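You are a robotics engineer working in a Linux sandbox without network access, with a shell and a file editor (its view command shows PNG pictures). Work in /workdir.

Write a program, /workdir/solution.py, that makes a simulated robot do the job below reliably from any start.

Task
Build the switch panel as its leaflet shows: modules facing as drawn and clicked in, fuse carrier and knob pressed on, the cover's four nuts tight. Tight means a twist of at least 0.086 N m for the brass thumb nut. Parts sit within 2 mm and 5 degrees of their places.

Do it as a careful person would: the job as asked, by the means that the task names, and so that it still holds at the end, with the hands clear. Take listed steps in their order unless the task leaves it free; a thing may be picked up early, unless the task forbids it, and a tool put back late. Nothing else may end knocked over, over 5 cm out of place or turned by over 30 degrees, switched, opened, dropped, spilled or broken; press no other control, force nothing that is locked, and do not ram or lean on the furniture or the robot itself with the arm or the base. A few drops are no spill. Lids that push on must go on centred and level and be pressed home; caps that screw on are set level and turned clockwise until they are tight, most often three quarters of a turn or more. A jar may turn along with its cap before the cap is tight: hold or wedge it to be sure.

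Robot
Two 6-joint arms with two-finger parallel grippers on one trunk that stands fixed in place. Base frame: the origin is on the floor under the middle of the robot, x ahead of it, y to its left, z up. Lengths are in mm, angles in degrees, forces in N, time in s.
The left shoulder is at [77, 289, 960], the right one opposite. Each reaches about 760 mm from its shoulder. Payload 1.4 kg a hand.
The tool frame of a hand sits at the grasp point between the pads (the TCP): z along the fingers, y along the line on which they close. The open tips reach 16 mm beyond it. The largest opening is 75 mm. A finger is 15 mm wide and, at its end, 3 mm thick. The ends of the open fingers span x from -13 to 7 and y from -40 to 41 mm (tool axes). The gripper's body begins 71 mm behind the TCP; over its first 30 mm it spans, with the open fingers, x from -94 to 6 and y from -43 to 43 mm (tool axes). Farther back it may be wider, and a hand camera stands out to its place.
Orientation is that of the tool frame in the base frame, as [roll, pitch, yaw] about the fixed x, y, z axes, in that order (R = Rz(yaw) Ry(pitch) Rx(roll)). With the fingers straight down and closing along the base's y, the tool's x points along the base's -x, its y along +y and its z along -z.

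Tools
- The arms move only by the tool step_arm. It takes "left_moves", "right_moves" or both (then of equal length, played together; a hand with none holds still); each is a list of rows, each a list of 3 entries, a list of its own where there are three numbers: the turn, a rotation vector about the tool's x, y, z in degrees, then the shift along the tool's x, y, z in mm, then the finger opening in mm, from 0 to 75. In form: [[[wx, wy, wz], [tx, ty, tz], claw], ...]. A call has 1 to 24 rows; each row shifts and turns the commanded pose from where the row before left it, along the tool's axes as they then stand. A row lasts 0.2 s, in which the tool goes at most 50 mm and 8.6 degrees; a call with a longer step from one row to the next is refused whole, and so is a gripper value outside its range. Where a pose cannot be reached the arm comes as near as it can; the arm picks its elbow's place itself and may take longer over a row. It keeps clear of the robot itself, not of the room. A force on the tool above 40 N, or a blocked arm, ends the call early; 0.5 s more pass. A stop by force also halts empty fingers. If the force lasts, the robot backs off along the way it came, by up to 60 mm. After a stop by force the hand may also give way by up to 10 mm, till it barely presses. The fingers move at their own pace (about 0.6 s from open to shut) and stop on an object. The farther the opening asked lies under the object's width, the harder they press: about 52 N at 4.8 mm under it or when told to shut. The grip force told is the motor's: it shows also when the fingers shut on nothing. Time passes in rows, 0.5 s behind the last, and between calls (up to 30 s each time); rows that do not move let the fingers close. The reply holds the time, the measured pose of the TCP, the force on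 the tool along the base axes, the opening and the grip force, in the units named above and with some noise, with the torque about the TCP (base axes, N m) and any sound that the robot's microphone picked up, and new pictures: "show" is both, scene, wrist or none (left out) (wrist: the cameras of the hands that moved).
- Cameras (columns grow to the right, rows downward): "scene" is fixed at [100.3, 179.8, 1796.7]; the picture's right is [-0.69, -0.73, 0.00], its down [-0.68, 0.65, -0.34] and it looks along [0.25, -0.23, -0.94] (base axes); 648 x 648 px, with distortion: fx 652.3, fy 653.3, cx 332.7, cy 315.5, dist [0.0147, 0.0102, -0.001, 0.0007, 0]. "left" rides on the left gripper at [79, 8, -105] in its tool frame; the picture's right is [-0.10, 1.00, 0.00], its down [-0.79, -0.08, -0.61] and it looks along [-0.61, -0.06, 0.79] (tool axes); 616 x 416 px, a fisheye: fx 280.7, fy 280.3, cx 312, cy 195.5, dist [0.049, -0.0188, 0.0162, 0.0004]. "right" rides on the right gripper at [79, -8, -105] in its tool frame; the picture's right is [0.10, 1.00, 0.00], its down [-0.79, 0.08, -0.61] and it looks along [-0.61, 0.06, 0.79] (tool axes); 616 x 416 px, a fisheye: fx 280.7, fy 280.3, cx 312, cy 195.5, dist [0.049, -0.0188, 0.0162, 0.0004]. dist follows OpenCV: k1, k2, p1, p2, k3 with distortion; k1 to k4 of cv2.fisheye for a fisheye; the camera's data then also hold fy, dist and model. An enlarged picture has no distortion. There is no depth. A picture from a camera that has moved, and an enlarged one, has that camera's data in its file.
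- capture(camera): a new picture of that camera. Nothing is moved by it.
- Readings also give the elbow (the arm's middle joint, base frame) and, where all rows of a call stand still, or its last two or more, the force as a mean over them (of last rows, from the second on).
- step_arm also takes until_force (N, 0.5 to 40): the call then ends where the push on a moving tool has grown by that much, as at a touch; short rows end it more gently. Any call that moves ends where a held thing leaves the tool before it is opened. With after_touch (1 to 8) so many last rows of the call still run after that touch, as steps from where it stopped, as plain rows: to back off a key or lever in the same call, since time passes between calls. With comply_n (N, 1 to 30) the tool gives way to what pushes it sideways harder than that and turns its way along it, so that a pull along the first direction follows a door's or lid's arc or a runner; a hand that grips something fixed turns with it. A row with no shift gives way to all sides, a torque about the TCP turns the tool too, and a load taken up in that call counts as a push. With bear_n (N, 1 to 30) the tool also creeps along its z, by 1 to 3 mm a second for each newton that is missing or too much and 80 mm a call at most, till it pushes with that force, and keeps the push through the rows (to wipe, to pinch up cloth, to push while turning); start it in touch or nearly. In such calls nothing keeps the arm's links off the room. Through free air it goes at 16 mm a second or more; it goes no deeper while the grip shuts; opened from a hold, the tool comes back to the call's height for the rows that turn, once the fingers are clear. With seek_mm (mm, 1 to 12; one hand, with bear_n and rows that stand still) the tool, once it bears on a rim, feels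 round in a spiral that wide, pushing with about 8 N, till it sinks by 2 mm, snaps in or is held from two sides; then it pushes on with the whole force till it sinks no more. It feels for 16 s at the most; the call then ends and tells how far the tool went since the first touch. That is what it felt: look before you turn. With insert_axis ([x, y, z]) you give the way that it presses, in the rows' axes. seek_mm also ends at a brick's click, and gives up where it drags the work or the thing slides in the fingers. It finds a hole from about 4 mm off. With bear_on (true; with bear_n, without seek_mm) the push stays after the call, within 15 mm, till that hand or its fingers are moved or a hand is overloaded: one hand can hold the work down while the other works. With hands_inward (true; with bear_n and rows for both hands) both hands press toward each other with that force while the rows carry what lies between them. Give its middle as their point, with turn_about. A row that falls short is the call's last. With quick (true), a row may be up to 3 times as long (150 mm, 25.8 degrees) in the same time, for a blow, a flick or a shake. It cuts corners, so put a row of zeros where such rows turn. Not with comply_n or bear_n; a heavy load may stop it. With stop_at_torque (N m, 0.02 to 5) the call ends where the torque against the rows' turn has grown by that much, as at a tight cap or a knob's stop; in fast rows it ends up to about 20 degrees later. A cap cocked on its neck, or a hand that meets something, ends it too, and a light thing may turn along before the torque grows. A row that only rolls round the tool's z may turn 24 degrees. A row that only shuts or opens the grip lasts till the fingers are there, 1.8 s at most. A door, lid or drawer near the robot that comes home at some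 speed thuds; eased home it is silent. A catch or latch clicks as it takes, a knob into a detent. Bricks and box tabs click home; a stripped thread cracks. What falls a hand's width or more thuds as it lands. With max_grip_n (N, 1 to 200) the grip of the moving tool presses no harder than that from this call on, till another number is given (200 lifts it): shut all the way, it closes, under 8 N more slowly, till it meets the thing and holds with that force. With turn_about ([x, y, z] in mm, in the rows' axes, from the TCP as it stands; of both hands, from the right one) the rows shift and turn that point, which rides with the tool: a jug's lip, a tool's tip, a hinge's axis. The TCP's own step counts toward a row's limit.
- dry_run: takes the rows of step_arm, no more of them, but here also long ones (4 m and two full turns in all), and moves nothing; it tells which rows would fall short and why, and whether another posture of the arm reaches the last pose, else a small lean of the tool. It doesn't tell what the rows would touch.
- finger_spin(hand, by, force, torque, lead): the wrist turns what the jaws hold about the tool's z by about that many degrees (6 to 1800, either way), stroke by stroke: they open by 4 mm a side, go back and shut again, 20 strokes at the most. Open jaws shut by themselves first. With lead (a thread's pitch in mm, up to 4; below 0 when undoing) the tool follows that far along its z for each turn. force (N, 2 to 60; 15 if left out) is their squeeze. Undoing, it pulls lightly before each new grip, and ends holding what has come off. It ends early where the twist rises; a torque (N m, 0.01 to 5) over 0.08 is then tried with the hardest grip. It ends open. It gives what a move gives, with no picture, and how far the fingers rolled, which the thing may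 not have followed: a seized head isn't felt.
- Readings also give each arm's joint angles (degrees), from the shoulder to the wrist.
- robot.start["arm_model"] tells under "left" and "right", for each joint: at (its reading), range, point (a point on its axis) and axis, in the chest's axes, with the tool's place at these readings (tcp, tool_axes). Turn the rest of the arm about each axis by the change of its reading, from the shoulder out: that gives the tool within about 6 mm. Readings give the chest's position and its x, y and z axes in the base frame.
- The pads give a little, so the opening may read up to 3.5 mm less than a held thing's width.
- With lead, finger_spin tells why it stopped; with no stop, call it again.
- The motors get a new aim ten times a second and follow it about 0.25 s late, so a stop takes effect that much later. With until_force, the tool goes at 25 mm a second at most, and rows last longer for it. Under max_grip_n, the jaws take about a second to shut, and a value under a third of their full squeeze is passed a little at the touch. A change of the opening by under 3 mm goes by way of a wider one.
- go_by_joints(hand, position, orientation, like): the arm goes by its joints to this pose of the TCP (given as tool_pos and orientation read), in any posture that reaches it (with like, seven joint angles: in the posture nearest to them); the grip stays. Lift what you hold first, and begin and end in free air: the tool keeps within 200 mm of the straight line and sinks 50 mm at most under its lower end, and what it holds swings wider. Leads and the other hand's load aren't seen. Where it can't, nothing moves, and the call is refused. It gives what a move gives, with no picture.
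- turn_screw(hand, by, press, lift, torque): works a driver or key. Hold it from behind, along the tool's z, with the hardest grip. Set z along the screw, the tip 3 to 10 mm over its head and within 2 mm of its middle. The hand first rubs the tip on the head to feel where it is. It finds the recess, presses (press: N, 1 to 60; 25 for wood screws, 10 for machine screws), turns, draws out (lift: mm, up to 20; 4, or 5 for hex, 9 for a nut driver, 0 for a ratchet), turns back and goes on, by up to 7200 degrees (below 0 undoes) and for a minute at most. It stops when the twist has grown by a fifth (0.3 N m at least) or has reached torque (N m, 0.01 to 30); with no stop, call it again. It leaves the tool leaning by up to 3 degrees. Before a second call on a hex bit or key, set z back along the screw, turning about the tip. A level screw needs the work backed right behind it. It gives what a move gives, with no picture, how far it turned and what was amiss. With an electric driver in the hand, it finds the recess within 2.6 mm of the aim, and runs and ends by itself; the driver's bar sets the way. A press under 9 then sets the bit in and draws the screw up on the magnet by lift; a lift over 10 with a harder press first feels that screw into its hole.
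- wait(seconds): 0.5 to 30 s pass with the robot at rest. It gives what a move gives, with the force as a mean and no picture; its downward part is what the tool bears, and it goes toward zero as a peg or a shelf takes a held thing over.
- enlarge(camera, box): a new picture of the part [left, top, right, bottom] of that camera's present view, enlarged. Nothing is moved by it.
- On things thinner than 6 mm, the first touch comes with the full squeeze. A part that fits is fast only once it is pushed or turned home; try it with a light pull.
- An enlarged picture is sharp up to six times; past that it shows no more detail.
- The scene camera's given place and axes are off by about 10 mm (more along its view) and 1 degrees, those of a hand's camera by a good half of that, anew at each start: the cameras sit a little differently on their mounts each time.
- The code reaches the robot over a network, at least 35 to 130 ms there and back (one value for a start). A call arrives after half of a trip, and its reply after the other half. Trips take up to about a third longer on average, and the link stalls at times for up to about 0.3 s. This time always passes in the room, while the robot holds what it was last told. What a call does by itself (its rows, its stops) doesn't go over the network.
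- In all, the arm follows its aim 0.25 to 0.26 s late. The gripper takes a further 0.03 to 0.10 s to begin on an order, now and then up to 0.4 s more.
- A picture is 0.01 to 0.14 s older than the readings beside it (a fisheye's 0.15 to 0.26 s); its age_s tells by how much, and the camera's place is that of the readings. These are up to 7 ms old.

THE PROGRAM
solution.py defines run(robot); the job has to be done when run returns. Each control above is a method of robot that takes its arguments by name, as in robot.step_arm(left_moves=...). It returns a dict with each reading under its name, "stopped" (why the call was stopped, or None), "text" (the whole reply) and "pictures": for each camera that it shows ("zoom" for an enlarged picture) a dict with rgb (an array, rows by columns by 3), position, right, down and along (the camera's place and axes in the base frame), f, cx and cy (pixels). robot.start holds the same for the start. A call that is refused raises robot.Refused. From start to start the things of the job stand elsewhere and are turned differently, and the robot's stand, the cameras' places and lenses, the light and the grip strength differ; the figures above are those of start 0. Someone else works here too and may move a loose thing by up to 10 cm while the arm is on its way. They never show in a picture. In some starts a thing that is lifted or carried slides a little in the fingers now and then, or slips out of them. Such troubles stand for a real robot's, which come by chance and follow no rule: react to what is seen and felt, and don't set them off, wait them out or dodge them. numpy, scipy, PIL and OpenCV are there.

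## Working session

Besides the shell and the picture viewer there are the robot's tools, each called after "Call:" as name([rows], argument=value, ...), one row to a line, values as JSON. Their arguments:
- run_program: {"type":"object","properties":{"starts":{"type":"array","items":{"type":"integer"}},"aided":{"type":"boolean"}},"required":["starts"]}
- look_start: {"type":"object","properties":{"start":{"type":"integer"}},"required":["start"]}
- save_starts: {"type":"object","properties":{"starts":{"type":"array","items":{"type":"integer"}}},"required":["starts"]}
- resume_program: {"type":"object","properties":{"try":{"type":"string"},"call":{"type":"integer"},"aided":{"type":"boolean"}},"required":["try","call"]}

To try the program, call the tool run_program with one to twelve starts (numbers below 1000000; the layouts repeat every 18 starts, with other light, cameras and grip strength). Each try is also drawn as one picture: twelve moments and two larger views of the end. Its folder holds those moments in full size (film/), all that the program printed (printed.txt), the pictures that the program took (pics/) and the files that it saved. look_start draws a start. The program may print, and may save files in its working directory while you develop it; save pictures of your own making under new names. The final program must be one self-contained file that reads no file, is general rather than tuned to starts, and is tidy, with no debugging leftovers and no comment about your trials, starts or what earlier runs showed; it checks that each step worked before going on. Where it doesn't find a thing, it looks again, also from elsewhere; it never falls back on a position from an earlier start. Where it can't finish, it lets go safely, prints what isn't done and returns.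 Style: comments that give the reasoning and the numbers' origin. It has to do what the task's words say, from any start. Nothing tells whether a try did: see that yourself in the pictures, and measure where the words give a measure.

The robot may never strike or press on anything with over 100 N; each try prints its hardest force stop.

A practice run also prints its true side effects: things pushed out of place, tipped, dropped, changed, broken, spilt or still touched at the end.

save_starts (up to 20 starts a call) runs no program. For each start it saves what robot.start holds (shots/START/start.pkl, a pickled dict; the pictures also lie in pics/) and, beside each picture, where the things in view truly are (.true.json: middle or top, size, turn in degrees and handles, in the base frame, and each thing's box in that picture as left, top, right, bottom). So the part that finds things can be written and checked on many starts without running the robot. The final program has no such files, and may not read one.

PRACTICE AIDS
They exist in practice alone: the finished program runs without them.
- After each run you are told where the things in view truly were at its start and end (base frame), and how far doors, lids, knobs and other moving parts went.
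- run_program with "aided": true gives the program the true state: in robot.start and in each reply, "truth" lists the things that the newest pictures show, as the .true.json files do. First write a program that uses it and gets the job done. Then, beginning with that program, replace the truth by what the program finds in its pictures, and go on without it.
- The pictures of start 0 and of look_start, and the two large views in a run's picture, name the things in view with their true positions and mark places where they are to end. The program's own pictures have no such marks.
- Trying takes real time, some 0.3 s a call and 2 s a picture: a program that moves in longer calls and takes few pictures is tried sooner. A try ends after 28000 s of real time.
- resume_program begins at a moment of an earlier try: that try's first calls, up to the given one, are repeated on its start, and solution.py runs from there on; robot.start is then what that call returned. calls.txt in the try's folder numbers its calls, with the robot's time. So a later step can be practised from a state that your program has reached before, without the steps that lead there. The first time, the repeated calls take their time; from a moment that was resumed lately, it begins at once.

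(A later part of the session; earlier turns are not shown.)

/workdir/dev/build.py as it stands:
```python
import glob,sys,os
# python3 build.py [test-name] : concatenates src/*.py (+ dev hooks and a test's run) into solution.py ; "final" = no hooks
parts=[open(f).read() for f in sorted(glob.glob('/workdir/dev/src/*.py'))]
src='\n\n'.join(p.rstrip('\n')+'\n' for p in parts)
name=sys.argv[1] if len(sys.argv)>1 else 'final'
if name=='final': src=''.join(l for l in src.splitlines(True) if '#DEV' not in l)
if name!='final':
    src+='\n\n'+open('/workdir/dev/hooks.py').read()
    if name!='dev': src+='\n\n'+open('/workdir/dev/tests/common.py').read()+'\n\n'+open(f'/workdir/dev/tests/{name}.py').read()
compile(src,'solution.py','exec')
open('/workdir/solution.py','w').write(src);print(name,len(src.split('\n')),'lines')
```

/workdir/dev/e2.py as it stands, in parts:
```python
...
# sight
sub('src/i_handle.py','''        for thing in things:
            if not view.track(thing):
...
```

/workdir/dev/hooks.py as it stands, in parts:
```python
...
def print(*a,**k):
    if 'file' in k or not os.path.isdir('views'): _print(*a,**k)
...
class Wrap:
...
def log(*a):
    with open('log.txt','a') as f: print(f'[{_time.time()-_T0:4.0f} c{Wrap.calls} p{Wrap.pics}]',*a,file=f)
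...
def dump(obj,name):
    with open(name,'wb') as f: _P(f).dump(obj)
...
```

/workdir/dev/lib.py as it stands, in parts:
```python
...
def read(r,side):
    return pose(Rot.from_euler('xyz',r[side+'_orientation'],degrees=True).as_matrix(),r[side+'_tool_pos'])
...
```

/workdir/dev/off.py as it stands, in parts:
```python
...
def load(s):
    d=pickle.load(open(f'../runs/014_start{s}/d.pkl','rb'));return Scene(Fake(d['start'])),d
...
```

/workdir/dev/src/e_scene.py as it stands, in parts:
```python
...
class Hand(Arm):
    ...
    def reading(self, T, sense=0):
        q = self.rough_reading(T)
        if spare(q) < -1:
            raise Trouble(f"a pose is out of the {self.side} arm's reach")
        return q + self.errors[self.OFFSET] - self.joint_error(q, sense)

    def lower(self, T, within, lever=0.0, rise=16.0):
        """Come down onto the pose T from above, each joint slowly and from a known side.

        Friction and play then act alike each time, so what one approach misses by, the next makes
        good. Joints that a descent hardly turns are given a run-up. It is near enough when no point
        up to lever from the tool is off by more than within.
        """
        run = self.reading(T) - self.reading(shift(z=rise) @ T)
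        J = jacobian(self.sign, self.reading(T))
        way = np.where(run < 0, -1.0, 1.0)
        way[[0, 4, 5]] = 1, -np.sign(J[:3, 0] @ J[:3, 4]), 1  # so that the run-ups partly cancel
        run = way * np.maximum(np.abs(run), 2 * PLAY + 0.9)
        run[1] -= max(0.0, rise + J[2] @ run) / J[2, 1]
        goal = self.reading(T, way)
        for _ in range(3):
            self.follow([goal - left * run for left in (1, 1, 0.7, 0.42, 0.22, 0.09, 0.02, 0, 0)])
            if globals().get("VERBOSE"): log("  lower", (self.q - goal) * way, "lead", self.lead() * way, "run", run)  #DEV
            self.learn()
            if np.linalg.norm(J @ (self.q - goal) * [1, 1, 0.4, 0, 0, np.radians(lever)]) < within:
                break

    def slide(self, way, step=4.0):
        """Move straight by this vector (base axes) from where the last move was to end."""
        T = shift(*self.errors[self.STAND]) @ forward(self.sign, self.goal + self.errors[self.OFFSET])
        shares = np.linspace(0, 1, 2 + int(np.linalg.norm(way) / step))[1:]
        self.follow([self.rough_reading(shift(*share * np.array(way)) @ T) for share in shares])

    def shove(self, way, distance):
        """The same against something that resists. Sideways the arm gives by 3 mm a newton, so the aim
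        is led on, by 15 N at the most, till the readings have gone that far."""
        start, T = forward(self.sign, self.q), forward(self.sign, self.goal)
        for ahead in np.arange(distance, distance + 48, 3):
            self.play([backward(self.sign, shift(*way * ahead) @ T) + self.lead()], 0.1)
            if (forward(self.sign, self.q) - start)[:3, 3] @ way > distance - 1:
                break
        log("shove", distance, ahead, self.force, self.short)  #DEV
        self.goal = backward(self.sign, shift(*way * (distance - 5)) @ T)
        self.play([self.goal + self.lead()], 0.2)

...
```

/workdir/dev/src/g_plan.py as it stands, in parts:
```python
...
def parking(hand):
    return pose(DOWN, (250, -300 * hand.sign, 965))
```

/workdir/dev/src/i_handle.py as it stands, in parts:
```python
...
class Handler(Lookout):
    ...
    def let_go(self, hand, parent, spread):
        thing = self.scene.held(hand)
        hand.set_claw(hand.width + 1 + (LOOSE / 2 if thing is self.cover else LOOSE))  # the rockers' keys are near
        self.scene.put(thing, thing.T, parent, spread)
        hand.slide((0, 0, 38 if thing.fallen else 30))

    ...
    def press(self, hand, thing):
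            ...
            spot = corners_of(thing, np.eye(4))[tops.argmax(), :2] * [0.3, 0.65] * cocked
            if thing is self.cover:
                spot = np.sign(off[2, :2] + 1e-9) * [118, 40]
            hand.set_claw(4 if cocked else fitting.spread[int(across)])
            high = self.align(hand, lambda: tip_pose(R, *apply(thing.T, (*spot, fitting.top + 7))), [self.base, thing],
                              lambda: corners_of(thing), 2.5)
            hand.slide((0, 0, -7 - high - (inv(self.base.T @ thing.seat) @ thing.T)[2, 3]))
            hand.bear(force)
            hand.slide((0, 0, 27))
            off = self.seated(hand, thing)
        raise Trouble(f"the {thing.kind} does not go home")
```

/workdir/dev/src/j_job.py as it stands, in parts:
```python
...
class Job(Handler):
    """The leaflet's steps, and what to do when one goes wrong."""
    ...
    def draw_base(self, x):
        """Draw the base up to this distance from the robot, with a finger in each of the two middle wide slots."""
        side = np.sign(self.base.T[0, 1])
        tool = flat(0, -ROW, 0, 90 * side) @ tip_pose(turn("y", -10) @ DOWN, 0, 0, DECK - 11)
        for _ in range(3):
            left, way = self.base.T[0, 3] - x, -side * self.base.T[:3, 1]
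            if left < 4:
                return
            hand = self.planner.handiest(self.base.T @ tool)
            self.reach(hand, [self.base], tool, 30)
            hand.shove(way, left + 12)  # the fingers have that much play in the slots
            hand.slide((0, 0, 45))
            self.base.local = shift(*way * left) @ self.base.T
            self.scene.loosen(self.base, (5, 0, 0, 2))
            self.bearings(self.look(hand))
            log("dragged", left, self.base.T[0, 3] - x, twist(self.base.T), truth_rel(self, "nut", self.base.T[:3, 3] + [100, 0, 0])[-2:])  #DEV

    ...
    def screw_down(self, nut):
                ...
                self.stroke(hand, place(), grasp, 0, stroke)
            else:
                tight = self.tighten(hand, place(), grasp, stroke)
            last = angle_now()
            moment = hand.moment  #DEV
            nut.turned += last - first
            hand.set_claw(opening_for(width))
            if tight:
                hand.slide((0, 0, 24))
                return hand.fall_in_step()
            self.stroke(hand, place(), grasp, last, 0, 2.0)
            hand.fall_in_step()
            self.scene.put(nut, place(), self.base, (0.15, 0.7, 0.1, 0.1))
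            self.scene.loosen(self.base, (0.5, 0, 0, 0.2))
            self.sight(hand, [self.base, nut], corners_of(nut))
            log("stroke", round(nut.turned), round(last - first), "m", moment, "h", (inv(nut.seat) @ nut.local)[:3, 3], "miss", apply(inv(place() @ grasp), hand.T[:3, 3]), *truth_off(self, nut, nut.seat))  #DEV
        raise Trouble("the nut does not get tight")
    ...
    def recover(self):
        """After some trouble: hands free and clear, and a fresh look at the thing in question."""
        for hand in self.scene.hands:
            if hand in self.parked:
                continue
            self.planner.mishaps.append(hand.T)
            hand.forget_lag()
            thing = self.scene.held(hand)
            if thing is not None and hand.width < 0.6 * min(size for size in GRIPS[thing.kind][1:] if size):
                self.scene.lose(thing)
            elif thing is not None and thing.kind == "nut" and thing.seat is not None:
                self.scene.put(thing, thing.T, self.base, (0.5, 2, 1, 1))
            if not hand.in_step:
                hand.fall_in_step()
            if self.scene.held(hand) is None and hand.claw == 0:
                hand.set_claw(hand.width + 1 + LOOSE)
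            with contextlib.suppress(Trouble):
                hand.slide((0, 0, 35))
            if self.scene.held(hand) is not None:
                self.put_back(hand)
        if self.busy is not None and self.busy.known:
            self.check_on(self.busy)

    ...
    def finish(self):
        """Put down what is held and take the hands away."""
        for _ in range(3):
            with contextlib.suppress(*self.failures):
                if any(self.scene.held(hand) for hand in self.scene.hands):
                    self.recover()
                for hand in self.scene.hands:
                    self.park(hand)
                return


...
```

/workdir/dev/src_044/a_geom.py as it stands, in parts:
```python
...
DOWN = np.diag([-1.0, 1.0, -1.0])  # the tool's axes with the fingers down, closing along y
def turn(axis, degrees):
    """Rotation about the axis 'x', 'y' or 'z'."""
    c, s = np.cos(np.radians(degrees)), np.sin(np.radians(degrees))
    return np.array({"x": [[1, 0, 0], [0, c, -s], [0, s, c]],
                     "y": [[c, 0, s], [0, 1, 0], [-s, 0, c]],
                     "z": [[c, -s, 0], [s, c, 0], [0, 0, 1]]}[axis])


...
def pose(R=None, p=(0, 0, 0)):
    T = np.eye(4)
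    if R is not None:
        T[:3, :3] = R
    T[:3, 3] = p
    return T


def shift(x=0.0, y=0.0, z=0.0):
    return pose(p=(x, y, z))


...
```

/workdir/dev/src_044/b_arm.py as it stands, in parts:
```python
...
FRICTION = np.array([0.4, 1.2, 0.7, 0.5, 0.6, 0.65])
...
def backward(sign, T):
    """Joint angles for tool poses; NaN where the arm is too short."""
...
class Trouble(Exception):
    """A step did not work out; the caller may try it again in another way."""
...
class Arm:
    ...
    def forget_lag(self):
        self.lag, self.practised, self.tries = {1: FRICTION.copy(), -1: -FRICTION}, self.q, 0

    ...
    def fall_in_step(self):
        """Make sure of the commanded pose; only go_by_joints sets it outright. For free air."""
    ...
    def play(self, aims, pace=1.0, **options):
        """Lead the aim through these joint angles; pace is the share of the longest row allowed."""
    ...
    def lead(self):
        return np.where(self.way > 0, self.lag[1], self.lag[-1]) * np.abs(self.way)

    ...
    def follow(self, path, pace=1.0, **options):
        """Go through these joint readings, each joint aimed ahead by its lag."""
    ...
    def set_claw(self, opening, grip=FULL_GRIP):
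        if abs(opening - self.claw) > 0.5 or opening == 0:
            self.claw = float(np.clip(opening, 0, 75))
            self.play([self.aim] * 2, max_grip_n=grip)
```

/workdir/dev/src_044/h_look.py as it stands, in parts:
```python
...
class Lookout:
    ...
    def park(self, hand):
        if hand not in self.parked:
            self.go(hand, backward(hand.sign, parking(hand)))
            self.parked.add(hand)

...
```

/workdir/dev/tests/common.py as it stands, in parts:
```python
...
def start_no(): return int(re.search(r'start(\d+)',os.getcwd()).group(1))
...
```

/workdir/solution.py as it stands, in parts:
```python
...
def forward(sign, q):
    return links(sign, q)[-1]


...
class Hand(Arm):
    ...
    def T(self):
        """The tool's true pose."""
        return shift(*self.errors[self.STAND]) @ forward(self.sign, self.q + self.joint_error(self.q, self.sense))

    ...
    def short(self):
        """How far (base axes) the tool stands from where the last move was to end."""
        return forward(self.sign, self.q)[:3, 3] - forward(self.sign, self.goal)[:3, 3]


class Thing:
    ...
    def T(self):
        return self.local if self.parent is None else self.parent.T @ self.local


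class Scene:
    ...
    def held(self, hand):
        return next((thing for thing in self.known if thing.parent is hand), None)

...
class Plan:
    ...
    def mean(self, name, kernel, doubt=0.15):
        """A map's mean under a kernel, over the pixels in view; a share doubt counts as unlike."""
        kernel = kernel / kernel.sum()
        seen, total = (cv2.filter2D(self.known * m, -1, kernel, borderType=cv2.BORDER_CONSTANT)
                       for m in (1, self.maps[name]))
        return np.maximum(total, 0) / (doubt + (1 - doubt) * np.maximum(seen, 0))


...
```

View /workdir/dev/v/a.png

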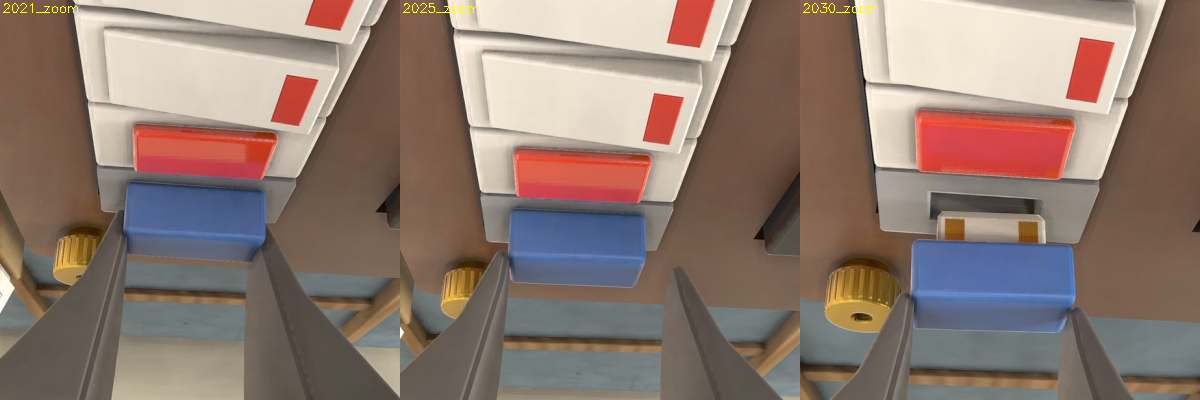

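```bash
cd /workdir/runs; python3 - <<'EOF'
import json,glob,os,numpy as np
np.set_printoptions(precision=1,suppress=True,linewidth=200)
for s in (215,218,220):
    d=f'044_start{s}'
    calls=[l.split() for l in open(d+'/calls.txt')]
    pc=[(int(c[0]),c[3]) for c in calls if c[3] in('capture','enlarge')]
    fs=sorted((int(os.path.basename(f).split('_')[0]),f) for f in glob.glob(d+'/pics/*.json'))
    fs=fs[len(fs)-len(pc):]
    P=np.array([json.load(open(f))['position'] for _,f in fs])
    i=0
    while i<len(pc)-5:
        seg=calls[pc[i][0]-1:pc[i+5][0]]
        if all(k=='enlarge' for _,k in pc[i:i+6]) and not any(c[3]=='go_by_joints' for c in seg) and np.ptp(P[i:i+6,2])<7:
            print(s,'call',pc[i][0],'pic',fs[i][0],fs[i+5][0],'steps',np.diff([c for c,_ in pc[i-1:i+6]])-2,P[i],(P[i+1:i+6]-P[i]).tolist().__repr__()[:0],*[(p-P[i]) for p in P[i+1:i+6]]);i+=6
        else: i+=1
EOF
cd ../dev; grep -l "come to rest" ../runs/04[23]_start*/log.txt; for f in $(grep -l "come to rest" ../runs/04[23]_start*/log.txt); do grep -E "PLAN|align|TROUBLE|SCREW" $f | grep -B7 "come to rest" | cut -c1-150; done | head -30
```

```text
215 call 82 pic 98 109 steps [0 0 0 0 0 0] [ 366.4 -304.7  985.3]  [ 0.1 -0.1  0. ] [ 0.3 -0.1  0.1] [ 0.4 -0.2  0.1] [ 0.5 -0.4  0.1] [ 0.6 -0.5  0.1]
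215 call 933 pic 996 1019 steps [3 1 4 3 3 1] [281.8 126.3 931.5]  [ 0.2  0.4 -0.8] [ 2.7 -3.9 -1. ] [ 2.5 -3.5  0.5] [ 4.1 -3.5  0.5] [ 4.  -3.6 -3. ]
215 call 2028 pic 2108 2118 steps [0 0 0 0 0 0] [ 290.   151.3 1007.4]  [ 0.1 -0.1  0. ] [ 0.2 -0.1  0. ] [ 0.3 -0.2  0. ] [ 0.4 -0.2  0.1] [ 0.3 -0.4  0.4]
215 call 2264 pic 2345 2355 steps [0 0 0 0 0 0] [ 226.9  359.6 1026. ]  [0.2 0.1 0.1] [0.3 0.1 0.2] [0.5 0.3 0.2] [0.6 0.4 0.3] [0.7 0.4 0.3]
215 call 2288 pic 2369 2379 steps [0 0 0 0 0 0] [ 215.6  413.2 1027.1]  [0.1 0.1 0. ] [0.1 0.2 0.1] [0.2 0.2 0.1] [0.3 0.3 0.1] [0.3 0.3 0.1]
215 call 2418 pic 2500 2510 steps [0 0 0 0 0 0] [ 272.3   64.1 1008. ]  [0.2 0.  0. ] [0.2 0.  0. ] [ 0.3  0.  -0.1] [ 0.3 -0.1 -0.1] [ 0.4 -0.1 -0.1]
215 call 2442 pic 2524 2534 steps [0 0 0 0 0 0] [ 356.4  305.5 1008.6]  [-0.1  0.   0. ] [-0.2  0.1  0. ] [-0.3  0.1  0. ] [-0.4  0.1  0.1] [-0.5  0.1  0.1]
215 call 2518 pic 2601 2611 steps [0 0 0 0 0 0] [ 398.1  295.5 1004.9]  [0.2 0.1 0. ] [0.3 0.2 0.1] [ 0.5 -0.1  0. ] [0.6 0.  0. ] [0.7 0.1 0.1]
215 call 2536 pic 2619 2629 steps [0 0 0 0 0 0] [ 301.4  325.7 1027. ]  [-0.1  0.1  0. ] [-0.2  0.2  0. ] [-0.3  0.2  0. ] [-0.3  0.3  0.1] [-0.4  0.3  0.1]
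215 call 2554 pic 2637 2647 steps [0 0 0 0 0 0] [ 250.2  308.4 1012.6]  [-0.1  0.  -0.1] [-0.2  0.  -0.2] [-0.3  0.  -0.3] [-0.4  0.  -0.3] [-0.5  0.  -0.4]
215 call 2580 pic 2663 2673 steps [0 0 0 0 0 0] [353.2 238.1 949.5]  [ 0.2 -0.1  0.1] [ 0.4 -0.2  0. ] [ 0.6 -0.2  0. ] [ 0.8 -0.3  0.1] [ 1.1 -0.3  0.3]
215 call 2620 pic 2704 2714 steps [0 0 0 0 0 0] [ 247.2 -482.6 1010.1]  [-0.1  0.   0. ] [-0.2 -0.1  0. ] [-0.3 -0.1  0. ] [-0.4 -0.1  0. ] [-0.4 -0.1 -0.1]
215 call 2678 pic 2762 2772 steps [0 0 0 0 0 0] [ 249.7  296.2 1025.2]  [0.1 0.1 0.1] [0.3 0.2 0.1] [0.4 0.2 0.2] [0.6 0.4 0.1] [0.8 0.5 0.2]
215 call 2822 pic 2907 2917 steps [0 0 0 0 0 0] [ 284.8 -614.9  984.6]  [0.  0.1 0. ] [0.  0.1 0.1] [0.  0.2 0.2] [0.  0.3 0.2] [0.1 0.3 0.3]
215 call 2852 pic 2937 2947 steps [0 0 0 0 0 0] [ 316.1  277.2 1007.3]  [0.2 0.1 0. ] [0.3 0.1 0.1] [0.4 0.2 0.1] [ 0.7  0.5 -0.1] [ 0.8  0.5 -0.1]
215 call 2936 pic 3021 3031 steps [0 0 0 0 0 0] [ 340.8  276.7 1005.5]  [0.1 0.  0.1] [ 0.1 -0.3  0.1] [ 0.2 -0.4  0.1] [ 0.3 -0.4  0.2] [ 0.4 -0.4  0.2]
215 call 2972 pic 3058 3068 steps [0 0 0 0 0 0] [ 361.7  200.6 1002.7]  [ 0.1 -0.1  0.1] [ 0.2 -0.3  0.1] [ 0.4 -0.3  0.1] [ 0.7 -0.4  0.4] [ 0.8 -0.5  0.4]
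215 call 3090 pic 3176 3186 steps [0 0 0 0 0 0] [ 307.3 -333.1 1009.9]  [-0.1  0.1  0. ] [-0.2  0.1  0. ] [-0.3  0.2 -0.1] [-0.4  0.2 -0.1] [-0.7  0.2  0. ]
215 call 3106 pic 3192 3202 steps [0 0 0 0 0 0] [ 314.8 -379.4 1007.6]  [ 0.1 -0.1  0. ] [ 0.2 -0.2  0.1] [ 0.4 -0.2  0.1] [ 0.4 -0.3  0.1] [ 0.5 -0.4  0.1]
215 call 3144 pic 3230 3241 steps [0 0 0 0 0 0] [ 282.7  436.2 1020.3]  [0.1 0.1 0.1] [0.2 0.3 0.1] [0.  0.3 0.4] [0.1 0.4 0.4] [0.1 0.5 0.5]
215 call 3220 pic 3307 3317 steps [0 0 0 0 0 0] [ 219.6  445.  1022.2]  [0.1 0.1 0.1] [0.3 0.2 0.2] [0.1 0.4 0.2] [0.3 0.4 0.2] [0.4 0.5 0.3]
215 call 3244 pic 3331 3341 steps [0 0 0 0 0 0] [ 387.6 -348.4 1010.1]  [0.  0.1 0. ] [0.1 0.2 0. ] [ 0.1  0.3 -0.1] [ 0.1  0.4 -0.1] [ 0.2  0.4 -0.2]
215 call 3330 pic 3417 3427 steps [0 0 0 0 0 0] [ 399.9 -386.1 1010. ]  [0.1 0.  0. ] [0.3 0.  0. ] [ 0.4 -0.1  0. ] [0.9 0.  0.5] [1.  0.  0.5]
218 call 855 pic 916 941 steps [3 3 1 4 3 3] [227.4 128.8 934.6]  [-2.5  0.7  0.8] [-1.9  0.3 -3.4] [-0.3 -3.4 -2. ] [ 1.  -2.2 -0.4] [ 0.1 -2.3 -0.8]
218 call 1083 pic 1150 1172 steps [3 1 1 4 3 3] [321.9 -64.5 900.6]  [-1.3  0.5 -2. ] [-1.8 -0.4 -5.9] [-1.3 -4.9 -0.8] [-0.9 -2.6 -3.7] [-2.5 -5.7 -3.2]
218 call 1484 pic 1557 1576 steps [3 3 1 1 3 1] [ 240.5 -102.1  939.5]  [-1.1 -3.3  0.3] [-0.4 -2.4  1.6] [-0.4 -2.6 -3.1] [ 2.4 -4.8 -1.2] [ 2.5 -4.9 -3.8]
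220 call 84 pic 101 112 steps [0 0 0 0 0 0] [ 485.8 -340.9  951.9]  [0.2 0.1 0. ] [0.3 0.1 0. ] [0.4 0.1 0. ] [0.6 0.3 0.1] [0.7 0.3 0.1]
220 call 1583 pic 1658 1680 steps [3 3 3 1 4 1] [ 556.9 -223.4  857.5]  [ 0.3 -1.1  2.4] [-0.6 -1.1  0.3] [ 0.  -0.4 -3.4] [ 3.3 -5.9 -2.4] [ 3.2 -7.1 -1.2]
220 call 1608 pic 1683 1706 steps [1 1 4 1 4 3] [ 561.4 -229.8  858.5]  [ 0.9  0.7 -4.7] [ 0.4 -0.4 -3.2] [ 0.9  0.1 -4.3] [ 0.  -2.1 -2.3] [ 1.6 -0.8 -1.9]
220 call 1636 pic 1712 1734 steps [3 1 2 3 3 3] [ 562.8 -230.9  858.3]  [-0.7  0.2 -3.9] [ 0.9  2.6 -0.1] [ 1.   2.2 -3.6] [-0.2  2.9 -0.9] [ 0.   2.1 -0.6]
220 call 1661 pic 1737 1761 steps [1 4 3 2 1 4] [ 564.8 -227.9  853.9]  [-2.6 -2.2  1.7] [-1.  -1.3  4.3] [-0.9 -1.4  3.5] [-0.1  0.  -0.6] [1.5 0.5 1.9]
220 call 1690 pic 1766 1788 steps [3 2 1 4 1 4] [ 568.9 -228.4  859.3]  [-2.   0.  -2.5] [-1.8  0.6 -5.2] [-5.6 -4.8 -1. ] [-6.3 -4.2 -5.4] [-1.5 -0.3 -1.4]
220 call 1717 pic 1794 1814 steps [3 1 1 4 3 1] [ 567.9 -228.3  859.5]  [-1.4 -0.7 -1.5] [-0.1  0.3 -5.2] [-3.7 -4.9 -1.8] [-1.2 -5.4 -0.7] [-2.2 -5.7 -1.7]
220 call 2740 pic 2826 2852 steps [3 4 3 3 3 3] [562.8 224.6 878.7]  [ 0.6 -1.1  1.4] [ 3.1 -1.1  1.3] [ 7.1 -4.3  2.2] [ 4.6 -1.5  1.9] [ 5.  -4.3  1.2]
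../runs/043_start97/log.txt
[2425 c1532 p330] align [-0.43  0.68 -2.19] [-0.23 -0.12  0.5 ] short [-1.73 -0.37 -2.68]
[2445 c1541 p332] align [-2.23  1.4  -3.09] [-0.07  0.47  0.02] short [-2.37  1.19 -2.74]
[2459 c1546 p333] align [-3.56 -2.07 -3.67] [-0.44  0.9   0.01] short [-3.68 -2.15 -3.57]
[2472 c1551 p334] align [-0.79  0.66 -3.07] [-0.24  0.58  0.21] short [-0.99  0.4  -3.03]
[2484 c1556 p335] align [-1.71  0.63 -1.21] [-0.32  0.3  -0.13] short [-1.82  0.7  -1.25]
[2497 c1561 p336] align [-0.93 -0.14 -3.25] [-0.06  0.42  0.25] short [-0.89 -0.24 -3.17]
[2510 c1566 p337] align [-2.3  -0.79 -2.32] [-0.27  0.43 -0.01] short [-2.2  -0.94 -2.14]
[2510 c1566 p337] TROUBLE the right hand does not come to rest where it should ['fit', 'set_in', 'bring', 'align']
```

```bash
cd /workdir/dev; cat core.py | head -20; cat > /tmp/an.py <<'EOF'
import sys,glob,re,pickle,numpy as np
sys.path.insert(0,'/workdir');sys.dont_write_bytecode=True
import solution as S
np.set_printoptions(precision=1,suppress=True,linewidth=200)
class U(pickle.Unpickler):
    def persistent_load(s,i): return None if i=='robot' else getattr(S,i[6:])
for d in sorted(glob.glob('/workdir/runs/043_start*')):
    rows=[];over=[]
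    for f in sorted(glob.glob(d+'/views/*.pkl'),key=lambda f:int(re.findall(r'\d+',f)[-1])):
        sc,h,data,k=U(open(f,'rb')).load()
        if h.claw>0: over.append(h.width-h.claw)
        if h.way[1]<0 and h.claw>0 and h.claw<70 and data.get('model')!='fisheye' and h.T[2,3]<860 and sc.held(h) is None:
            rows.append(np.r_[h.short[2],(h.goal-h.q)[1:4],h.way[2]])
    r=np.array(rows);print(d[-3:],len(r),'short z med/min/max',np.array([np.median(r[:,0]),r[:,0].min(),r[:,0].max()]),'sh',np.array([np.median(r[:,1]),r[:,1].std()]),'el',np.array([np.median(r[:,2]),r[:,2].std()]),'worst',r[r[:,0].argmin()],'over',np.array([min(over),max(over)]))
EOF
python3 /tmp/an.py
```

```text
import glob,pickle,sys,time,json
from PIL import Image
for _f in sorted(glob.glob('/workdir/dev/src/*.py'))+['/workdir/dev/hooks.py']: exec(compile(open(_f).read(),_f,'exec'))
def log(*a): print(*a)
def track_log(*a): pass
View.__init__=_init
def rundir(n,start=''): return sorted(glob.glob(f'/workdir/runs/{int(n):03d}_start{start}*'))[0]
def get_view(d,p):
    scene,hand,data,kinds=undump(f'{d}/views/{p}.pkl');data['rgb']=cv2.imread(f'{d}/views/{p}.jpg')[...,::-1]
    for t in scene.things: t.model=base_model() if t.kind=='base' else cover_model() if t.kind=='cover' else part_model(t.kind,getattr(t,'fallen',False))
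    scene.upset=getattr(scene,'upset',set())
    for k,seat in getattr(scene,'fixed',[]): scene.base.model.add(merged(k),seat)
    hand.seen_at=hand.q.copy();return View(scene,hand,data)
def overlay(v,things=None):
    im=(255*(v.picture.rgb/255.)**.7).astype(np.uint8)
    for t in [None]+list(v.scene.known if things is None else things):
        T=v.scene.expect(v.hand,t)[0];m=v.fingers if t is None else t.model
        P=visible_edges(m,T,v.picture,() if t is None else v.screens(t))[0]
        for u in v.picture.project(apply(T,P)): cv2.circle(im,(int(u[0]*8),int(u[1]*8)),6,(255,0,255) if t is None or t.kind=='base' else (0,255,0),-1,cv2.LINE_AA,3)
    return im
105 51 short z med/min/max [-3.  -9.7  3. ] sh [-0.4  0.3] el [-0.1  0.4] worst [-9.7 -1.  -0.2  0.4 -1. ] over [-1.  1.]
138 67 short z med/min/max [ -3.2 -13.5   3.7] sh [-0.3  0.5] el [-0.2  0.4] worst [-13.5  -0.9  -0.7  -0.   -1. ] over [-0.6  0.9]
t78 66 short z med/min/max [-2.3 -8.5  3.3] sh [-0.3  0.3] el [-0.1  0.4] worst [-8.5 -0.2 -1.5  1.3 -1. ] over [-0.8  1.2]
t81 62 short z med/min/max [-0.7 -6.2  3.1] sh [-0.1  0.3] el [-0.1  0.3] worst [-6.2 -0.9  0.3 -0.  -1. ] over [-0.8  1.2]
t82 69 short z med/min/max [-2.6 -8.2  7.5] sh [-0.4  0.3] el [0.  0.5] worst [-8.2 -0.9  0.  -0.  -1. ] over [-1.  1.]
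t83 64 short z med/min/max [-1.6 -9.6  4.2] sh [-0.2  0.3] el [-0.2  0.5] worst [-9.6 -0.6 -1.   0.7 -1. ] over [-1.   1.1]
t86 64 short z med/min/max [-2.7 -8.7  1.8] sh [-0.2  0.3] el [-0.2  0.4] worst [-8.7 -0.4 -0.9  0.6 -1. ] over [-0.6  0.9]
t88 59 short z med/min/max [-1.4 -9.2  3.6] sh [-0.2  0.3] el [0.  0.4] worst [-9.2 -0.8 -0.3  0.1 -1. ] over [-0.7  1.1]
t93 71 short z med/min/max [ -2.6 -15.7   4.4] sh [-0.4  0.4] el [-0.1  0.5] worst [-15.7  -1.1  -0.8  -0.2  -1. ] over [-1.   0.9]
t94 75 short z med/min/max [ -2.7 -15.4   7.1] sh [-0.2  0.5] el [0.  0.7] worst [-15.4  -1.7   0.2  -0.4  -1. ] over [-0.9  0.9]
t97 87 short z med/min/max [ -5.8 -12.3   1.5] sh [-0.5  0.3] el [-0.2  0.5] worst [-12.3  -0.7  -0.8  -0.7  -1. ] over [-0.7  1. ]
t98 64 short z med/min/max [ -3.  -16.2  10.2] sh [-0.4  0.5] el [0.  0.6] worst [-16.2  -0.8  -0.9  -0.9  -1. ] over [-0.8  0.9]
```

```bash
cd /workdir/dev; cat > /tmp/an2.py <<'EOF'
exec(open('/tmp/an.py').read().split('for d in')[0])
np.set_printoptions(precision=2,suppress=True,linewidth=200)
for p in range(327,337):
    sc,h,data,k=U(open(f'/workdir/runs/043_start97/views/{p}.pkl','rb')).load()
    print(p,'q',h.q[1:3].round(),'way',h.way.astype(int),'lead*way',h.lead()*h.way,'over',(h.q-h.goal)*h.way,'opp',(np.where(h.way>0,-h.lag[-1],h.lag[1]))[:3],h.tries)
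import collections
c=collections.Counter()
for f in glob.glob('/workdir/runs/04[23]_start*/log.txt'):
    n=0
    for l in open(f):
        if '] align' in l: n+=1
        elif n and 'HEARD' not in l and 'TEXT' not in l: c[n]+=1;n=0
print(sorted(c.items()))
EOF
python3 /tmp/an2.py
```

```text
327 q [65. 44.] way [ 1  1  1 -1  1  1] lead*way [-0.16  2.33 -0.6  -0.51  0.52  0.43] over [0.12 0.33 0.36 0.31 0.33 0.34] opp [0.4  1.12 0.7 ] 71
328 q [64. 45.] way [ 1  1  1 -1  1  1] lead*way [-0.21  2.53 -0.6  -0.6   0.54  0.37] over [ 0.02 -0.16  0.87  0.12 -0.05  0.03] opp [0.4  1.12 0.7 ] 74
329 q [65. 45.] way [ 1  1  1 -1  1  1] lead*way [-0.15  2.61 -0.6  -0.6   0.5   0.25] over [ 0.04  0.36  0.73  0.58  0.19 -0.11] opp [0.4  1.12 0.7 ] 77
330 q [64. 46.] way [ 1  1  1 -1  1  1] lead*way [-0.17  2.5  -0.6  -0.6   0.51  0.28] over [-0.   -0.15  0.86  0.4  -0.04 -0.1 ] opp [0.4  1.12 0.7 ] 80
331 q [64. 46.] way [ 1  1  1 -1  1  1] lead*way [-0.17  2.5  -0.6  -0.6   0.51  0.28] over [ 0.   -0.52 -0.45 -1.16 -0.05  0.4 ] opp [0.4  1.12 0.7 ] 80
332 q [62. 49.] way [ 1  1  1 -1  1  1] lead*way [-0.23  2.6  -0.6  -0.6   0.53  0.24] over [ 0.16 -0.17  0.9   0.5  -0.01  0.21] opp [0.4  1.12 0.7 ] 83
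333 q [62. 50.] way [ 1  1  1 -1  1  1] lead*way [-0.21  2.66 -0.6  -0.51  0.53  0.38] over [-0.09 -0.05  0.7  -0.28  0.12 -0.09] opp [0.4  1.12 0.7 ] 86
334 q [62. 49.] way [ 1  1  1 -1  1  1] lead*way [-0.15  2.48 -0.38 -0.23  0.61  0.29] over [ 0.07  0.69 -0.76 -0.66  0.02 -0.07] opp [0.4  1.12 0.7 ] 89
335 q [61. 50.] way [ 1  1  1 -1  1  1] lead*way [-0.18  2.38 -0.6  -0.22  0.52  0.27] over [ 0.21 -0.16  0.47  0.11  0.38  0.24] opp [0.4  1.12 0.7 ] 92
336 q [62. 50.] way [ 1  1  1 -1  1  1] lead*way [-0.19  2.26 -0.46 -0.31  0.57  0.42] over [-0.02  0.52 -0.37 -0.38 -0.07 -0.23] opp [0.4  1.12 0.7 ] 95
[(1, 871), (2, 584), (3, 133), (4, 25), (5, 13), (6, 6)]
```

```bash
cd /workdir/dev; cat > /tmp/e4.py <<'EOF'
import os; os.chdir('/workdir/dev')
def sub(f,a,b):
    p='src/'+f+'.py'; s=open(p).read(); assert s.count(a)==1,(f,a,s.count(a)); open(p,'w').write(s.replace(a,b))
sub('b_arm','''            self.play([self.aim] * 2, max_grip_n=grip)
''','''            self.play([self.aim] * 2, max_grip_n=grip)
        if opening > 0 and self.pinches:
            raise Trouble(f"the {self.side} hand's fingers met something")

    @property
    def pinches(self):
        """Whether the fingers are shut, or stopped by something; free ones come within 1.5 mm of what is asked."""
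        return self.claw == 0 or self.width > self.claw + 3
''')
sub('e_scene','''    def shove(self, way, distance):
        """The same against''','''    def lift(self, height):
        """Raise the empty hand. Friction can hold an outstretched arm back by 2 cm; it is then aimed farther."""
        self.slide((0, 0, height))
        if self.short[2] < -5:
            self.play([self.aim + self.goal - self.q] * 3)

    def shove(self, way, distance):
        """Slide against''')
sub('e_scene','''            self.follow([goal - left * run for left in (1, 1, 0.7, 0.42, 0.22, 0.09, 0.02, 0, 0)])
''','''            # A joint that the arm's weight helps along needs little lead, and that much more to be drawn back.
            more = way * np.maximum(FRICTION - np.where(way > 0, self.lag[1], -self.lag[-1]), 0)
            more = more * globals().get("MORE", 1)  #DEV
            self.follow([goal - run - more] * 2 + [goal - left * run for left in (0.7, 0.42, 0.22, 0.09, 0.02, 0, 0)])
''')
sub('i_handle','hand.slide((0, 0, 38 if thing.fallen else 30))','hand.lift(38 if thing.fallen else 30)')
sub('i_handle','hand.slide((0, 0, 27))','hand.lift(27)')
sub('j_job','hand.slide((0, 0, 45))','hand.lift(45)')
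sub('j_job','hand.slide((0, 0, 24))','hand.lift(24)')
sub('j_job','if self.scene.held(hand) is None and hand.claw == 0:','if self.scene.held(hand) is None and hand.pinches:')
sub('j_job','if any(self.scene.held(hand) for hand in self.scene.hands):','if any(self.scene.held(hand) or hand.pinches for hand in self.scene.hands):')
EOF
python3 /tmp/e4.py; cat > tests/lower2.py <<'EOF'
def run(robot):
    global MORE
    job=Job(Wrap(robot));rng=np.random.default_rng(start_no());out=[];lifts=[]
    for h in (job.left,job.right): job.park(h)
    for h in job.scene.hands:
        for k in range(4):
            reach=(600,570,520,450)[k];az=rng.uniform(56,60) if k<2 else rng.uniform(42,48);lean=(28,20,10,0)[k]
            T=pose(turn('z',h.sign*(az+rng.uniform(-20,20)))@turn('y',-lean)@DOWN,(60+reach*np.cos(np.radians(az)),h.sign*(-300+reach*np.sin(np.radians(az))),870))
            if k<2: T[:2,3]=60+reach*np.cos(np.radians(49)),h.sign*(-300+reach*np.sin(np.radians(49)))
            for MORE in rng.permutation(2):
                try:
                    h.forget_lag();h.follow([h.reading(shift(z=30)@T)]);h.fall_in_step();res=[]
                    for i in range(6):
                        h.lower(T,1e9);res.append(h.short)
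                    out.append((h.side,k,int(MORE),np.array(res)))
                    h.slide((0,0,-13))
                    if MORE: h.lift(30)
                    else: h.slide((0,0,30))
                    lifts.append((k,int(MORE),h.short[2]));h.set_claw(4 if MORE else 60)
                except Trouble as e: log('TROUBLE',k,e)
        h.follow([backward(h.sign,parking(h))])
    pickle.dump((out,lifts),open('res.pkl','wb'))
EOF
python3 build.py lower2
```

```text
lower2 2712 lines
```

Call:
run_program(starts=[97,215,218,220], aided=true)

```text
start 97: the program ran to its end; ended at 112 s after 52 calls; force stops 0; side effects: none; picture: runs/045_start97/film.png
truly, at the start (base frame, mm): yellow switch panel base middle [530.0, 24.0, 770.0], turned -91.0 degrees; brown cover plate middle [621.0, 373.0, 754.0], turned -1.0 degrees; grey fuse base middle [633.0, -330.0, 755.0], turned 177.0 degrees; red pilot lamp module middle [392.0, -192.0, 756.0], turned -89.0 degrees; rocker switch middle [492.0, -348.0, 758.0], turned -179.0 degrees; rocker switch middle [698.0, -231.0, 758.0], turned -30.0 degrees; rocker switch middle [576.0, -218.0, 758.0], turned 163.0 degrees; rocker switch middle [582.0, -404.0, 758.0], turned 180.0 degrees; dimmer module middle [493.0, -167.0, 760.0], turned 90.0 degrees; black usb module middle [390.0, -55.0, 755.0], turned 177.0 degrees; three-pin socket module middle [426.0, -413.0, 755.0], turned 55.0 degrees; three-pin socket module middle [510.0, -268.0, 755.0], turned -139.0 degrees; three-pin socket module middle [701.0, -392.0, 755.0], turned 99.0 degrees; blue fuse carrier middle [691.0, -296.0, 751.0], turned -97.0 degrees; black dimmer knob middle [419.0, -328.0, 747.0], turned 58.0 degrees;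 brass thumb nut middle [383.0, 48.0, 747.0], turned 48.0 degrees
truly, at the end (base frame, mm): yellow switch panel base middle [530.0, 24.0, 770.0], turned -91.0 degrees; brown cover plate middle [621.0, 373.0, 754.0], turned -1.0 degrees; grey fuse base middle [633.0, -330.0, 755.0], turned 177.0 degrees; red pilot lamp module middle [392.0, -192.0, 756.0], turned -89.0 degrees; rocker switch middle [492.0, -348.0, 758.0], turned -179.0 degrees; rocker switch middle [698.0, -231.0, 758.0], turned -30.0 degrees; rocker switch middle [576.0, -218.0, 758.0], turned 163.0 degrees; rocker switch middle [582.0, -404.0, 758.0], turned 180.0 degrees; dimmer module middle [493.0, -167.0, 760.0], turned 90.0 degrees; black usb module middle [390.0, -55.0, 755.0], turned 177.0 degrees; three-pin socket module middle [426.0, -413.0, 755.0], turned 55.0 degrees; three-pin socket module middle [510.0, -268.0, 755.0], turned -139.0 degrees; three-pin socket module middle [701.0, -392.0, 755.0], turned 99.0 degrees; blue fuse carrier middle [691.0, -296.0, 751.0], turned -97.0 degrees; black dimmer knob middle [419.0, -328.0, 747.0], turned 58.0 degrees; brass thumb nut middle [383.0, 48.0, 747.0], turned 48.0 degrees

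start 215: the program ran to its end; ended at 113 s after 53 calls; force stops 0; side effects: none; picture: runs/045_start215/film.png
truly, at the start (base frame, mm): yellow switch panel base middle [370.0, 87.0, 770.0], turned -90.0 degrees; brown cover plate middle [393.0, 407.0, 754.0], turned 1.0 degrees; grey fuse base middle [424.0, -208.0, 755.0], turned -10.0 degrees; red pilot lamp module middle [244.0, -24.0, 756.0], turned 127.0 degrees; rocker switch middle [603.0, -348.0, 758.0], turned 106.0 degrees; rocker switch middle [428.0, -363.0, 758.0], turned 64.0 degrees; rocker switch middle [442.0, -103.0, 758.0], turned 46.0 degrees; rocker switch middle [565.0, -166.0, 758.0], turned -76.0 degrees; dimmer module middle [365.0, -217.0, 760.0], turned -84.0 degrees; black usb module middle [251.0, -264.0, 755.0], turned 49.0 degrees; three-pin socket module middle [227.0, 66.0, 755.0], turned -7.0 degrees; three-pin socket module middle [323.0, -134.0, 755.0], turned 29.0 degrees; three-pin socket module middle [487.0, -275.0, 755.0], turned 31.0 degrees; blue fuse carrier middle [553.0, -295.0, 751.0], turned 147.0 degrees; black dimmer knob middle [615.0, -237.0, 747.0], turned -2.0 degrees; brass thumb nut middle [259.0, 216.0, 747.0], turned 5.0 degrees
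truly, at the end (base frame, mm): yellow switch panel base middle [370.0, 87.0, 770.0], turned -90.0 degrees; brown cover plate middle [393.0, 407.0, 754.0], turned 1.0 degrees; grey fuse base middle [424.0, -208.0, 755.0], turned -10.0 degrees; red pilot lamp module middle [244.0, -24.0, 756.0], turned 127.0 degrees; rocker switch middle [603.0, -348.0, 758.0], turned 106.0 degrees; rocker switch middle [428.0, -363.0, 758.0], turned 64.0 degrees; rocker switch middle [442.0, -103.0, 758.0], turned 46.0 degrees; rocker switch middle [565.0, -166.0, 758.0], turned -76.0 degrees; dimmer module middle [365.0, -217.0, 760.0], turned -84.0 degrees; black usb module middle [251.0, -264.0, 755.0], turned 49.0 degrees; three-pin socket module middle [227.0, 66.0, 755.0], turned -7.0 degrees; three-pin socket module middle [323.0, -134.0, 755.0], turned 29.0 degrees; three-pin socket module middle [487.0, -275.0, 755.0], turned 31.0 degrees; blue fuse carrier middle [553.0, -295.0, 751.0], turned 147.0 degrees; black dimmer knob middle [615.0, -237.0, 747.0], turned -2.0 degrees; brass thumb nut middle [259.0, 216.0, 747.0], turned 5.0 degrees

start 218: the program crashed; ended at 19 s after 12 calls; force stops 0; side effects: none; picture: runs/045_start218/film.png
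truly, at the start (base frame, mm): yellow switch panel base middle [370.0, 56.0, 770.0], turned -88.0 degrees; brown cover plate middle [481.0, 348.0, 754.0], turned 3.0 degrees; grey fuse base middle [599.0, -365.0, 755.0], turned 44.0 degrees; red pilot lamp module middle [442.0, -312.0, 756.0], turned 75.0 degrees; rocker switch middle [372.0, -252.0, 758.0], turned -85.0 degrees; rocker switch middle [311.0, -391.0, 758.0], turned -7.0 degrees; rocker switch middle [595.0, -310.0, 758.0], turned -89.0 degrees; rocker switch middle [426.0, -385.0, 758.0], turned 96.0 degrees; dimmer module middle [370.0, -327.0, 760.0], turned -18.0 degrees; black usb module middle [525.0, -298.0, 755.0], turned -134.0 degrees; three-pin socket module middle [290.0, -215.0, 755.0], turned -95.0 degrees; three-pin socket module middle [291.0, -321.0, 755.0], turned -120.0 degrees; three-pin socket module middle [401.0, -190.0, 755.0], turned -60.0 degrees; blue fuse carrier middle [574.0, -220.0, 751.0], turned -35.0 degrees; black dimmer knob middle [369.0, -424.0, 747.0], turned 85.0 degrees; brass thumb nut middle [246.0, -36.0, 747.0], turned -44.0 degrees
truly, at the end (base frame, mm): yellow switch panel base middle [370.0, 56.0, 770.0], turned -88.0 degrees; brown cover plate middle [481.0, 348.0, 754.0], turned 3.0 degrees; grey fuse base middle [599.0, -365.0, 755.0], turned 44.0 degrees; red pilot lamp module middle [442.0, -312.0, 756.0], turned 75.0 degrees; rocker switch middle [372.0, -252.0, 758.0], turned -85.0 degrees; rocker switch middle [311.0, -391.0, 758.0], turned -7.0 degrees; rocker switch middle [595.0, -310.0, 758.0], turned -89.0 degrees; rocker switch middle [426.0, -385.0, 758.0], turned 96.0 degrees; dimmer module middle [370.0, -327.0, 760.0], turned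 -18.0 degrees; black usb module middle [525.0, -298.0, 755.0], turned -134.0 degrees; three-pin socket module middle [290.0, -215.0, 755.0], turned -95.0 degrees; three-pin socket module middle [291.0, -321.0, 755.0], turned -120.0 degrees; three-pin socket module middle [401.0, -190.0, 755.0], turned -60.0 degrees; blue fuse carrier middle [574.0, -220.0, 751.0], turned -35.0 degrees; black dimmer knob middle [369.0, -424.0, 747.0], turned 85.0 degrees; brass thumb nut middle [246.0, -36.0, 747.0], turned -44.0 degrees
Traceback (most recent call last):
  File "solution.py", line 2710, in run
    h.follow([backward(h.sign,parking(h))])
    ~~~~~~~~^^^^^^^^^^^^^^^^^^^^^^^^^^^^^^^
  File "solution.py", line 267, in follow
    raise Trouble(f"the {self.side} arm fell short")
<run_path>.Trouble: the right arm fell short

start 220: the program crashed; ended at 69 s after 35 calls; force stops 0; side effects: none; picture: runs/045_start220/film.png
truly, at the start (base frame, mm): yellow switch panel base middle [529.0, 35.0, 770.0], turned -92.0 degrees; brown cover plate middle [582.0, 362.0, 754.0], turned 2.0 degrees; grey fuse base middle [761.0, -255.0, 755.0], turned -64.0 degrees; red pilot lamp module middle [533.0, -167.0, 756.0], turned 169.0 degrees; rocker switch middle [498.0, -436.0, 758.0], turned -86.0 degrees; rocker switch middle [743.0, -438.0, 758.0], turned -50.0 degrees; rocker switch middle [419.0, -274.0, 758.0], turned -95.0 degrees; rocker switch middle [628.0, -363.0, 758.0], turned 68.0 degrees; dimmer module middle [496.0, -272.0, 760.0], turned 44.0 degrees; black usb module middle [668.0, -233.0, 755.0], turned 72.0 degrees; three-pin socket module middle [406.0, -208.0, 755.0], turned -2.0 degrees; three-pin socket module middle [386.0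, -404.0, 755.0], turned 81.0 degrees; three-pin socket module middle [744.0, -332.0, 755.0], turned -102.0 degrees; blue fuse carrier middle [553.0, -376.0, 751.0], turned -36.0 degrees; black dimmer knob middle [604.0, -186.0, 747.0], turned -137.0 degrees; brass thumb nut middle [487.0, 230.0, 747.0], turned 160.0 degrees
truly, at the end (base frame, mm): yellow switch panel base middle [529.0, 35.0, 770.0], turned -92.0 degrees; brown cover plate middle [582.0, 362.0, 754.0], turned 2.0 degrees; grey fuse base middle [761.0, -255.0, 755.0], turned -64.0 degrees; red pilot lamp module middle [533.0, -167.0, 756.0], turned 169.0 degrees; rocker switch middle [498.0, -436.0, 758.0], turned -86.0 degrees; rocker switch middle [743.0, -438.0, 758.0], turned -50.0 degrees; rocker switch middle [419.0, -274.0, 758.0], turned -95.0 degrees; rocker switch middle [628.0, -363.0, 758.0], turned 68.0 degrees; dimmer module middle [496.0, -272.0, 760.0], turned 44.0 degrees; black usb module middle [668.0, -233.0, 755.0], turned 72.0 degrees; three-pin socket module middle [406.0, -208.0, 755.0], turned -2.0 degrees; three-pin socket module middle [386.0, -404.0, 755.0], turned 81.0 degrees; three-pin socket module middle [744.0, -332.0, 755.0], turned -102.0 degrees; blue fuse carrier middle [553.0, -376.0, 751.0], turned -36.0 degrees; black dimmer knob middle [604.0, -186.0, 747.0], turned -137.0 degrees; brass thumb nut middle [487.0, 230.0, 747.0], turned 160.0 degrees
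Traceback (most recent call last):
  File "solution.py", line 2710, in run
    h.follow([backward(h.sign,parking(h))])
    ~~~~~~~~^^^^^^^^^^^^^^^^^^^^^^^^^^^^^^^
  File "solution.py", line 267, in follow
    raise Trouble(f"the {self.side} arm fell short")
<run_path>.Trouble: the left arm fell short
```

```bash
cd /workdir/dev; cp final_044.py ../solution.py; cat ../runs/045_*/log.txt | cut -c1-140 | head; python3 - <<'EOF'
import pickle,glob,numpy as np
np.set_printoptions(precision=2,suppress=True,linewidth=200)
O=[];L=[]
for f in sorted(glob.glob('/workdir/runs/045_*/res.pkl')):
    o,l=pickle.load(open(f,'rb'));O+=o;L+=l
for k in range(4):
    for m in (0,1):
        r=np.array([x[3] for x in O if x[1]==k and x[2]==m]);lat=np.linalg.norm(r[...,:2],axis=2)
        print(k,m,len(r),'lat',np.sqrt((lat**2).mean(0)),'z',np.sqrt((r[...,2]**2).mean(0)),'lift',np.array([x[2] for x in L if x[0]==k and x[1]==m]).round())
EOF
```

```text
[   4 c6 p0] TROUBLE 0 a pose is out of the right arm's reach
[   4 c6 p0] TROUBLE 0 a pose is out of the right arm's reach
[   4 c6 p0] TROUBLE 1 a pose is out of the right arm's reach
[   4 c6 p0] TROUBLE 1 a pose is out of the right arm's reach
[   4 c6 p0] TROUBLE 2 a pose is out of the right arm's reach
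[   4 c6 p0] TROUBLE 2 a pose is out of the right arm's reach
[  28 c30 p0] TROUBLE 0 a pose is out of the left arm's reach
[  28 c30 p0] TROUBLE 0 a pose is out of the left arm's reach
[  28 c30 p0] TROUBLE 1 a pose is out of the left arm's reach
[  28 c30 p0] TROUBLE 1 a pose is out of the left arm's reachTraceback (most recent call last):
  File "<stdin>", line 8, in <module>
    return sqrt(add.reduce(s, axis=axis, keepdims=keepdims))
                ~~~~~~~~~~^^^^^^^^^^^^^^^^^^^^^^^^^^^^^^^^^
numpy.exceptions.AxisError: axis 2 is out of bounds for array of dimension 1
```

```bash
cd /workdir/dev; grep -hv "out of the\|^left_\|^right_" ../runs/045_start218/log.txt ../runs/045_start220/log.txt | cut -c1-170 | head -12; cat > tests/lower2.py <<'EOF'
def run(robot):
    global MORE
    job=Job(Wrap(robot));rng=np.random.default_rng(start_no());out=[];lifts=[]
    for h in (job.left,job.right): job.park(h)
    for h in job.scene.hands:
        for k,(sh,el,pi) in enumerate([(62,38,50),(57,46,50),(50,52,62),(35,70,70)]):
          for rep in range(2):
            q=np.array([47,sh,el,pi,rng.uniform(72,100),rng.uniform(-40,20)]);T=forward(h.sign,q);T[2,3]=max(T[2,3],868)
            for MORE in rng.permutation(2):
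                try:
                    h.forget_lag();h.follow([h.reading(shift(z=30)@T)]);h.fall_in_step();res=[]
                    for i in range(6):
                        h.lower(T,1e9);res.append(h.short)
                    out.append((h.side,k,int(MORE),np.array(res)))
                    h.slide((0,0,-13))
                    if MORE: h.lift(30)
                    else: h.slide((0,0,30))
                    lifts.append((k,int(MORE),h.short[2]));h.set_claw(4 if MORE else 60)
                except Trouble as e: log('TROUBLE',k,e);h.fall_in_step()
                pickle.dump((out,lifts),open('res.pkl','wb'))
        h.follow([backward(h.sign,parking(h))])
EOF
python3 build.py lower2; cd ..; python3 -B -c "
import solution as S,numpy as np
for q in [(62,38,50),(57,46,50),(50,52,62),(35,70,70)]:
  for a in ((72,-40),(100,20)): print(S.forward(1,np.array([47,*q,*a]))[:3,3].round(),end=' ')"
```

```text
[   6 c8 p0] OUT OF STEP [ 0.3   0.68  0.1  -3.63 -1.1  -0.25] time: 12.1
left
[   6 c8 p0] TROUBLE 3 the right arm fell short
[   7 c9 p0] TEXT time: 13.1 | left_tool_pos: [249.3, 301.1, 966.5] | left_orientation: [-179.9, 0.5, 180.0] | left_wrist_force: [1.9, -0.7, 0.8] | left_moment: [0.05, 0.
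[   8 c10 p0] OUT OF STEP [ 0.24  0.7  -0.58 -3.31 -0.11  0.85] time: 14.4
left
[   8 c10 p0] TROUBLE 3 the right arm fell short
[   9 c12 p0] OUT OF STEP [-0.79 -1.79 -7.78 11.13  3.59  0.1 ] time: 18.6
left
[  29 c31 p0] OUT OF STEP [ 0.98 -0.04  0.77 -7.7  -0.89  0.33] time: 64.0
le
[  29 c31 p0] TROUBLE 3 the left arm fell short
lower2 2711 lines
[449. 153. 875.] [472. 121. 872.] [433. 136. 877.] [456. 104. 874.] [389.  88. 897.] [412.  57. 895.] [322.  17. 928.] [345. -15. 928.] 
```

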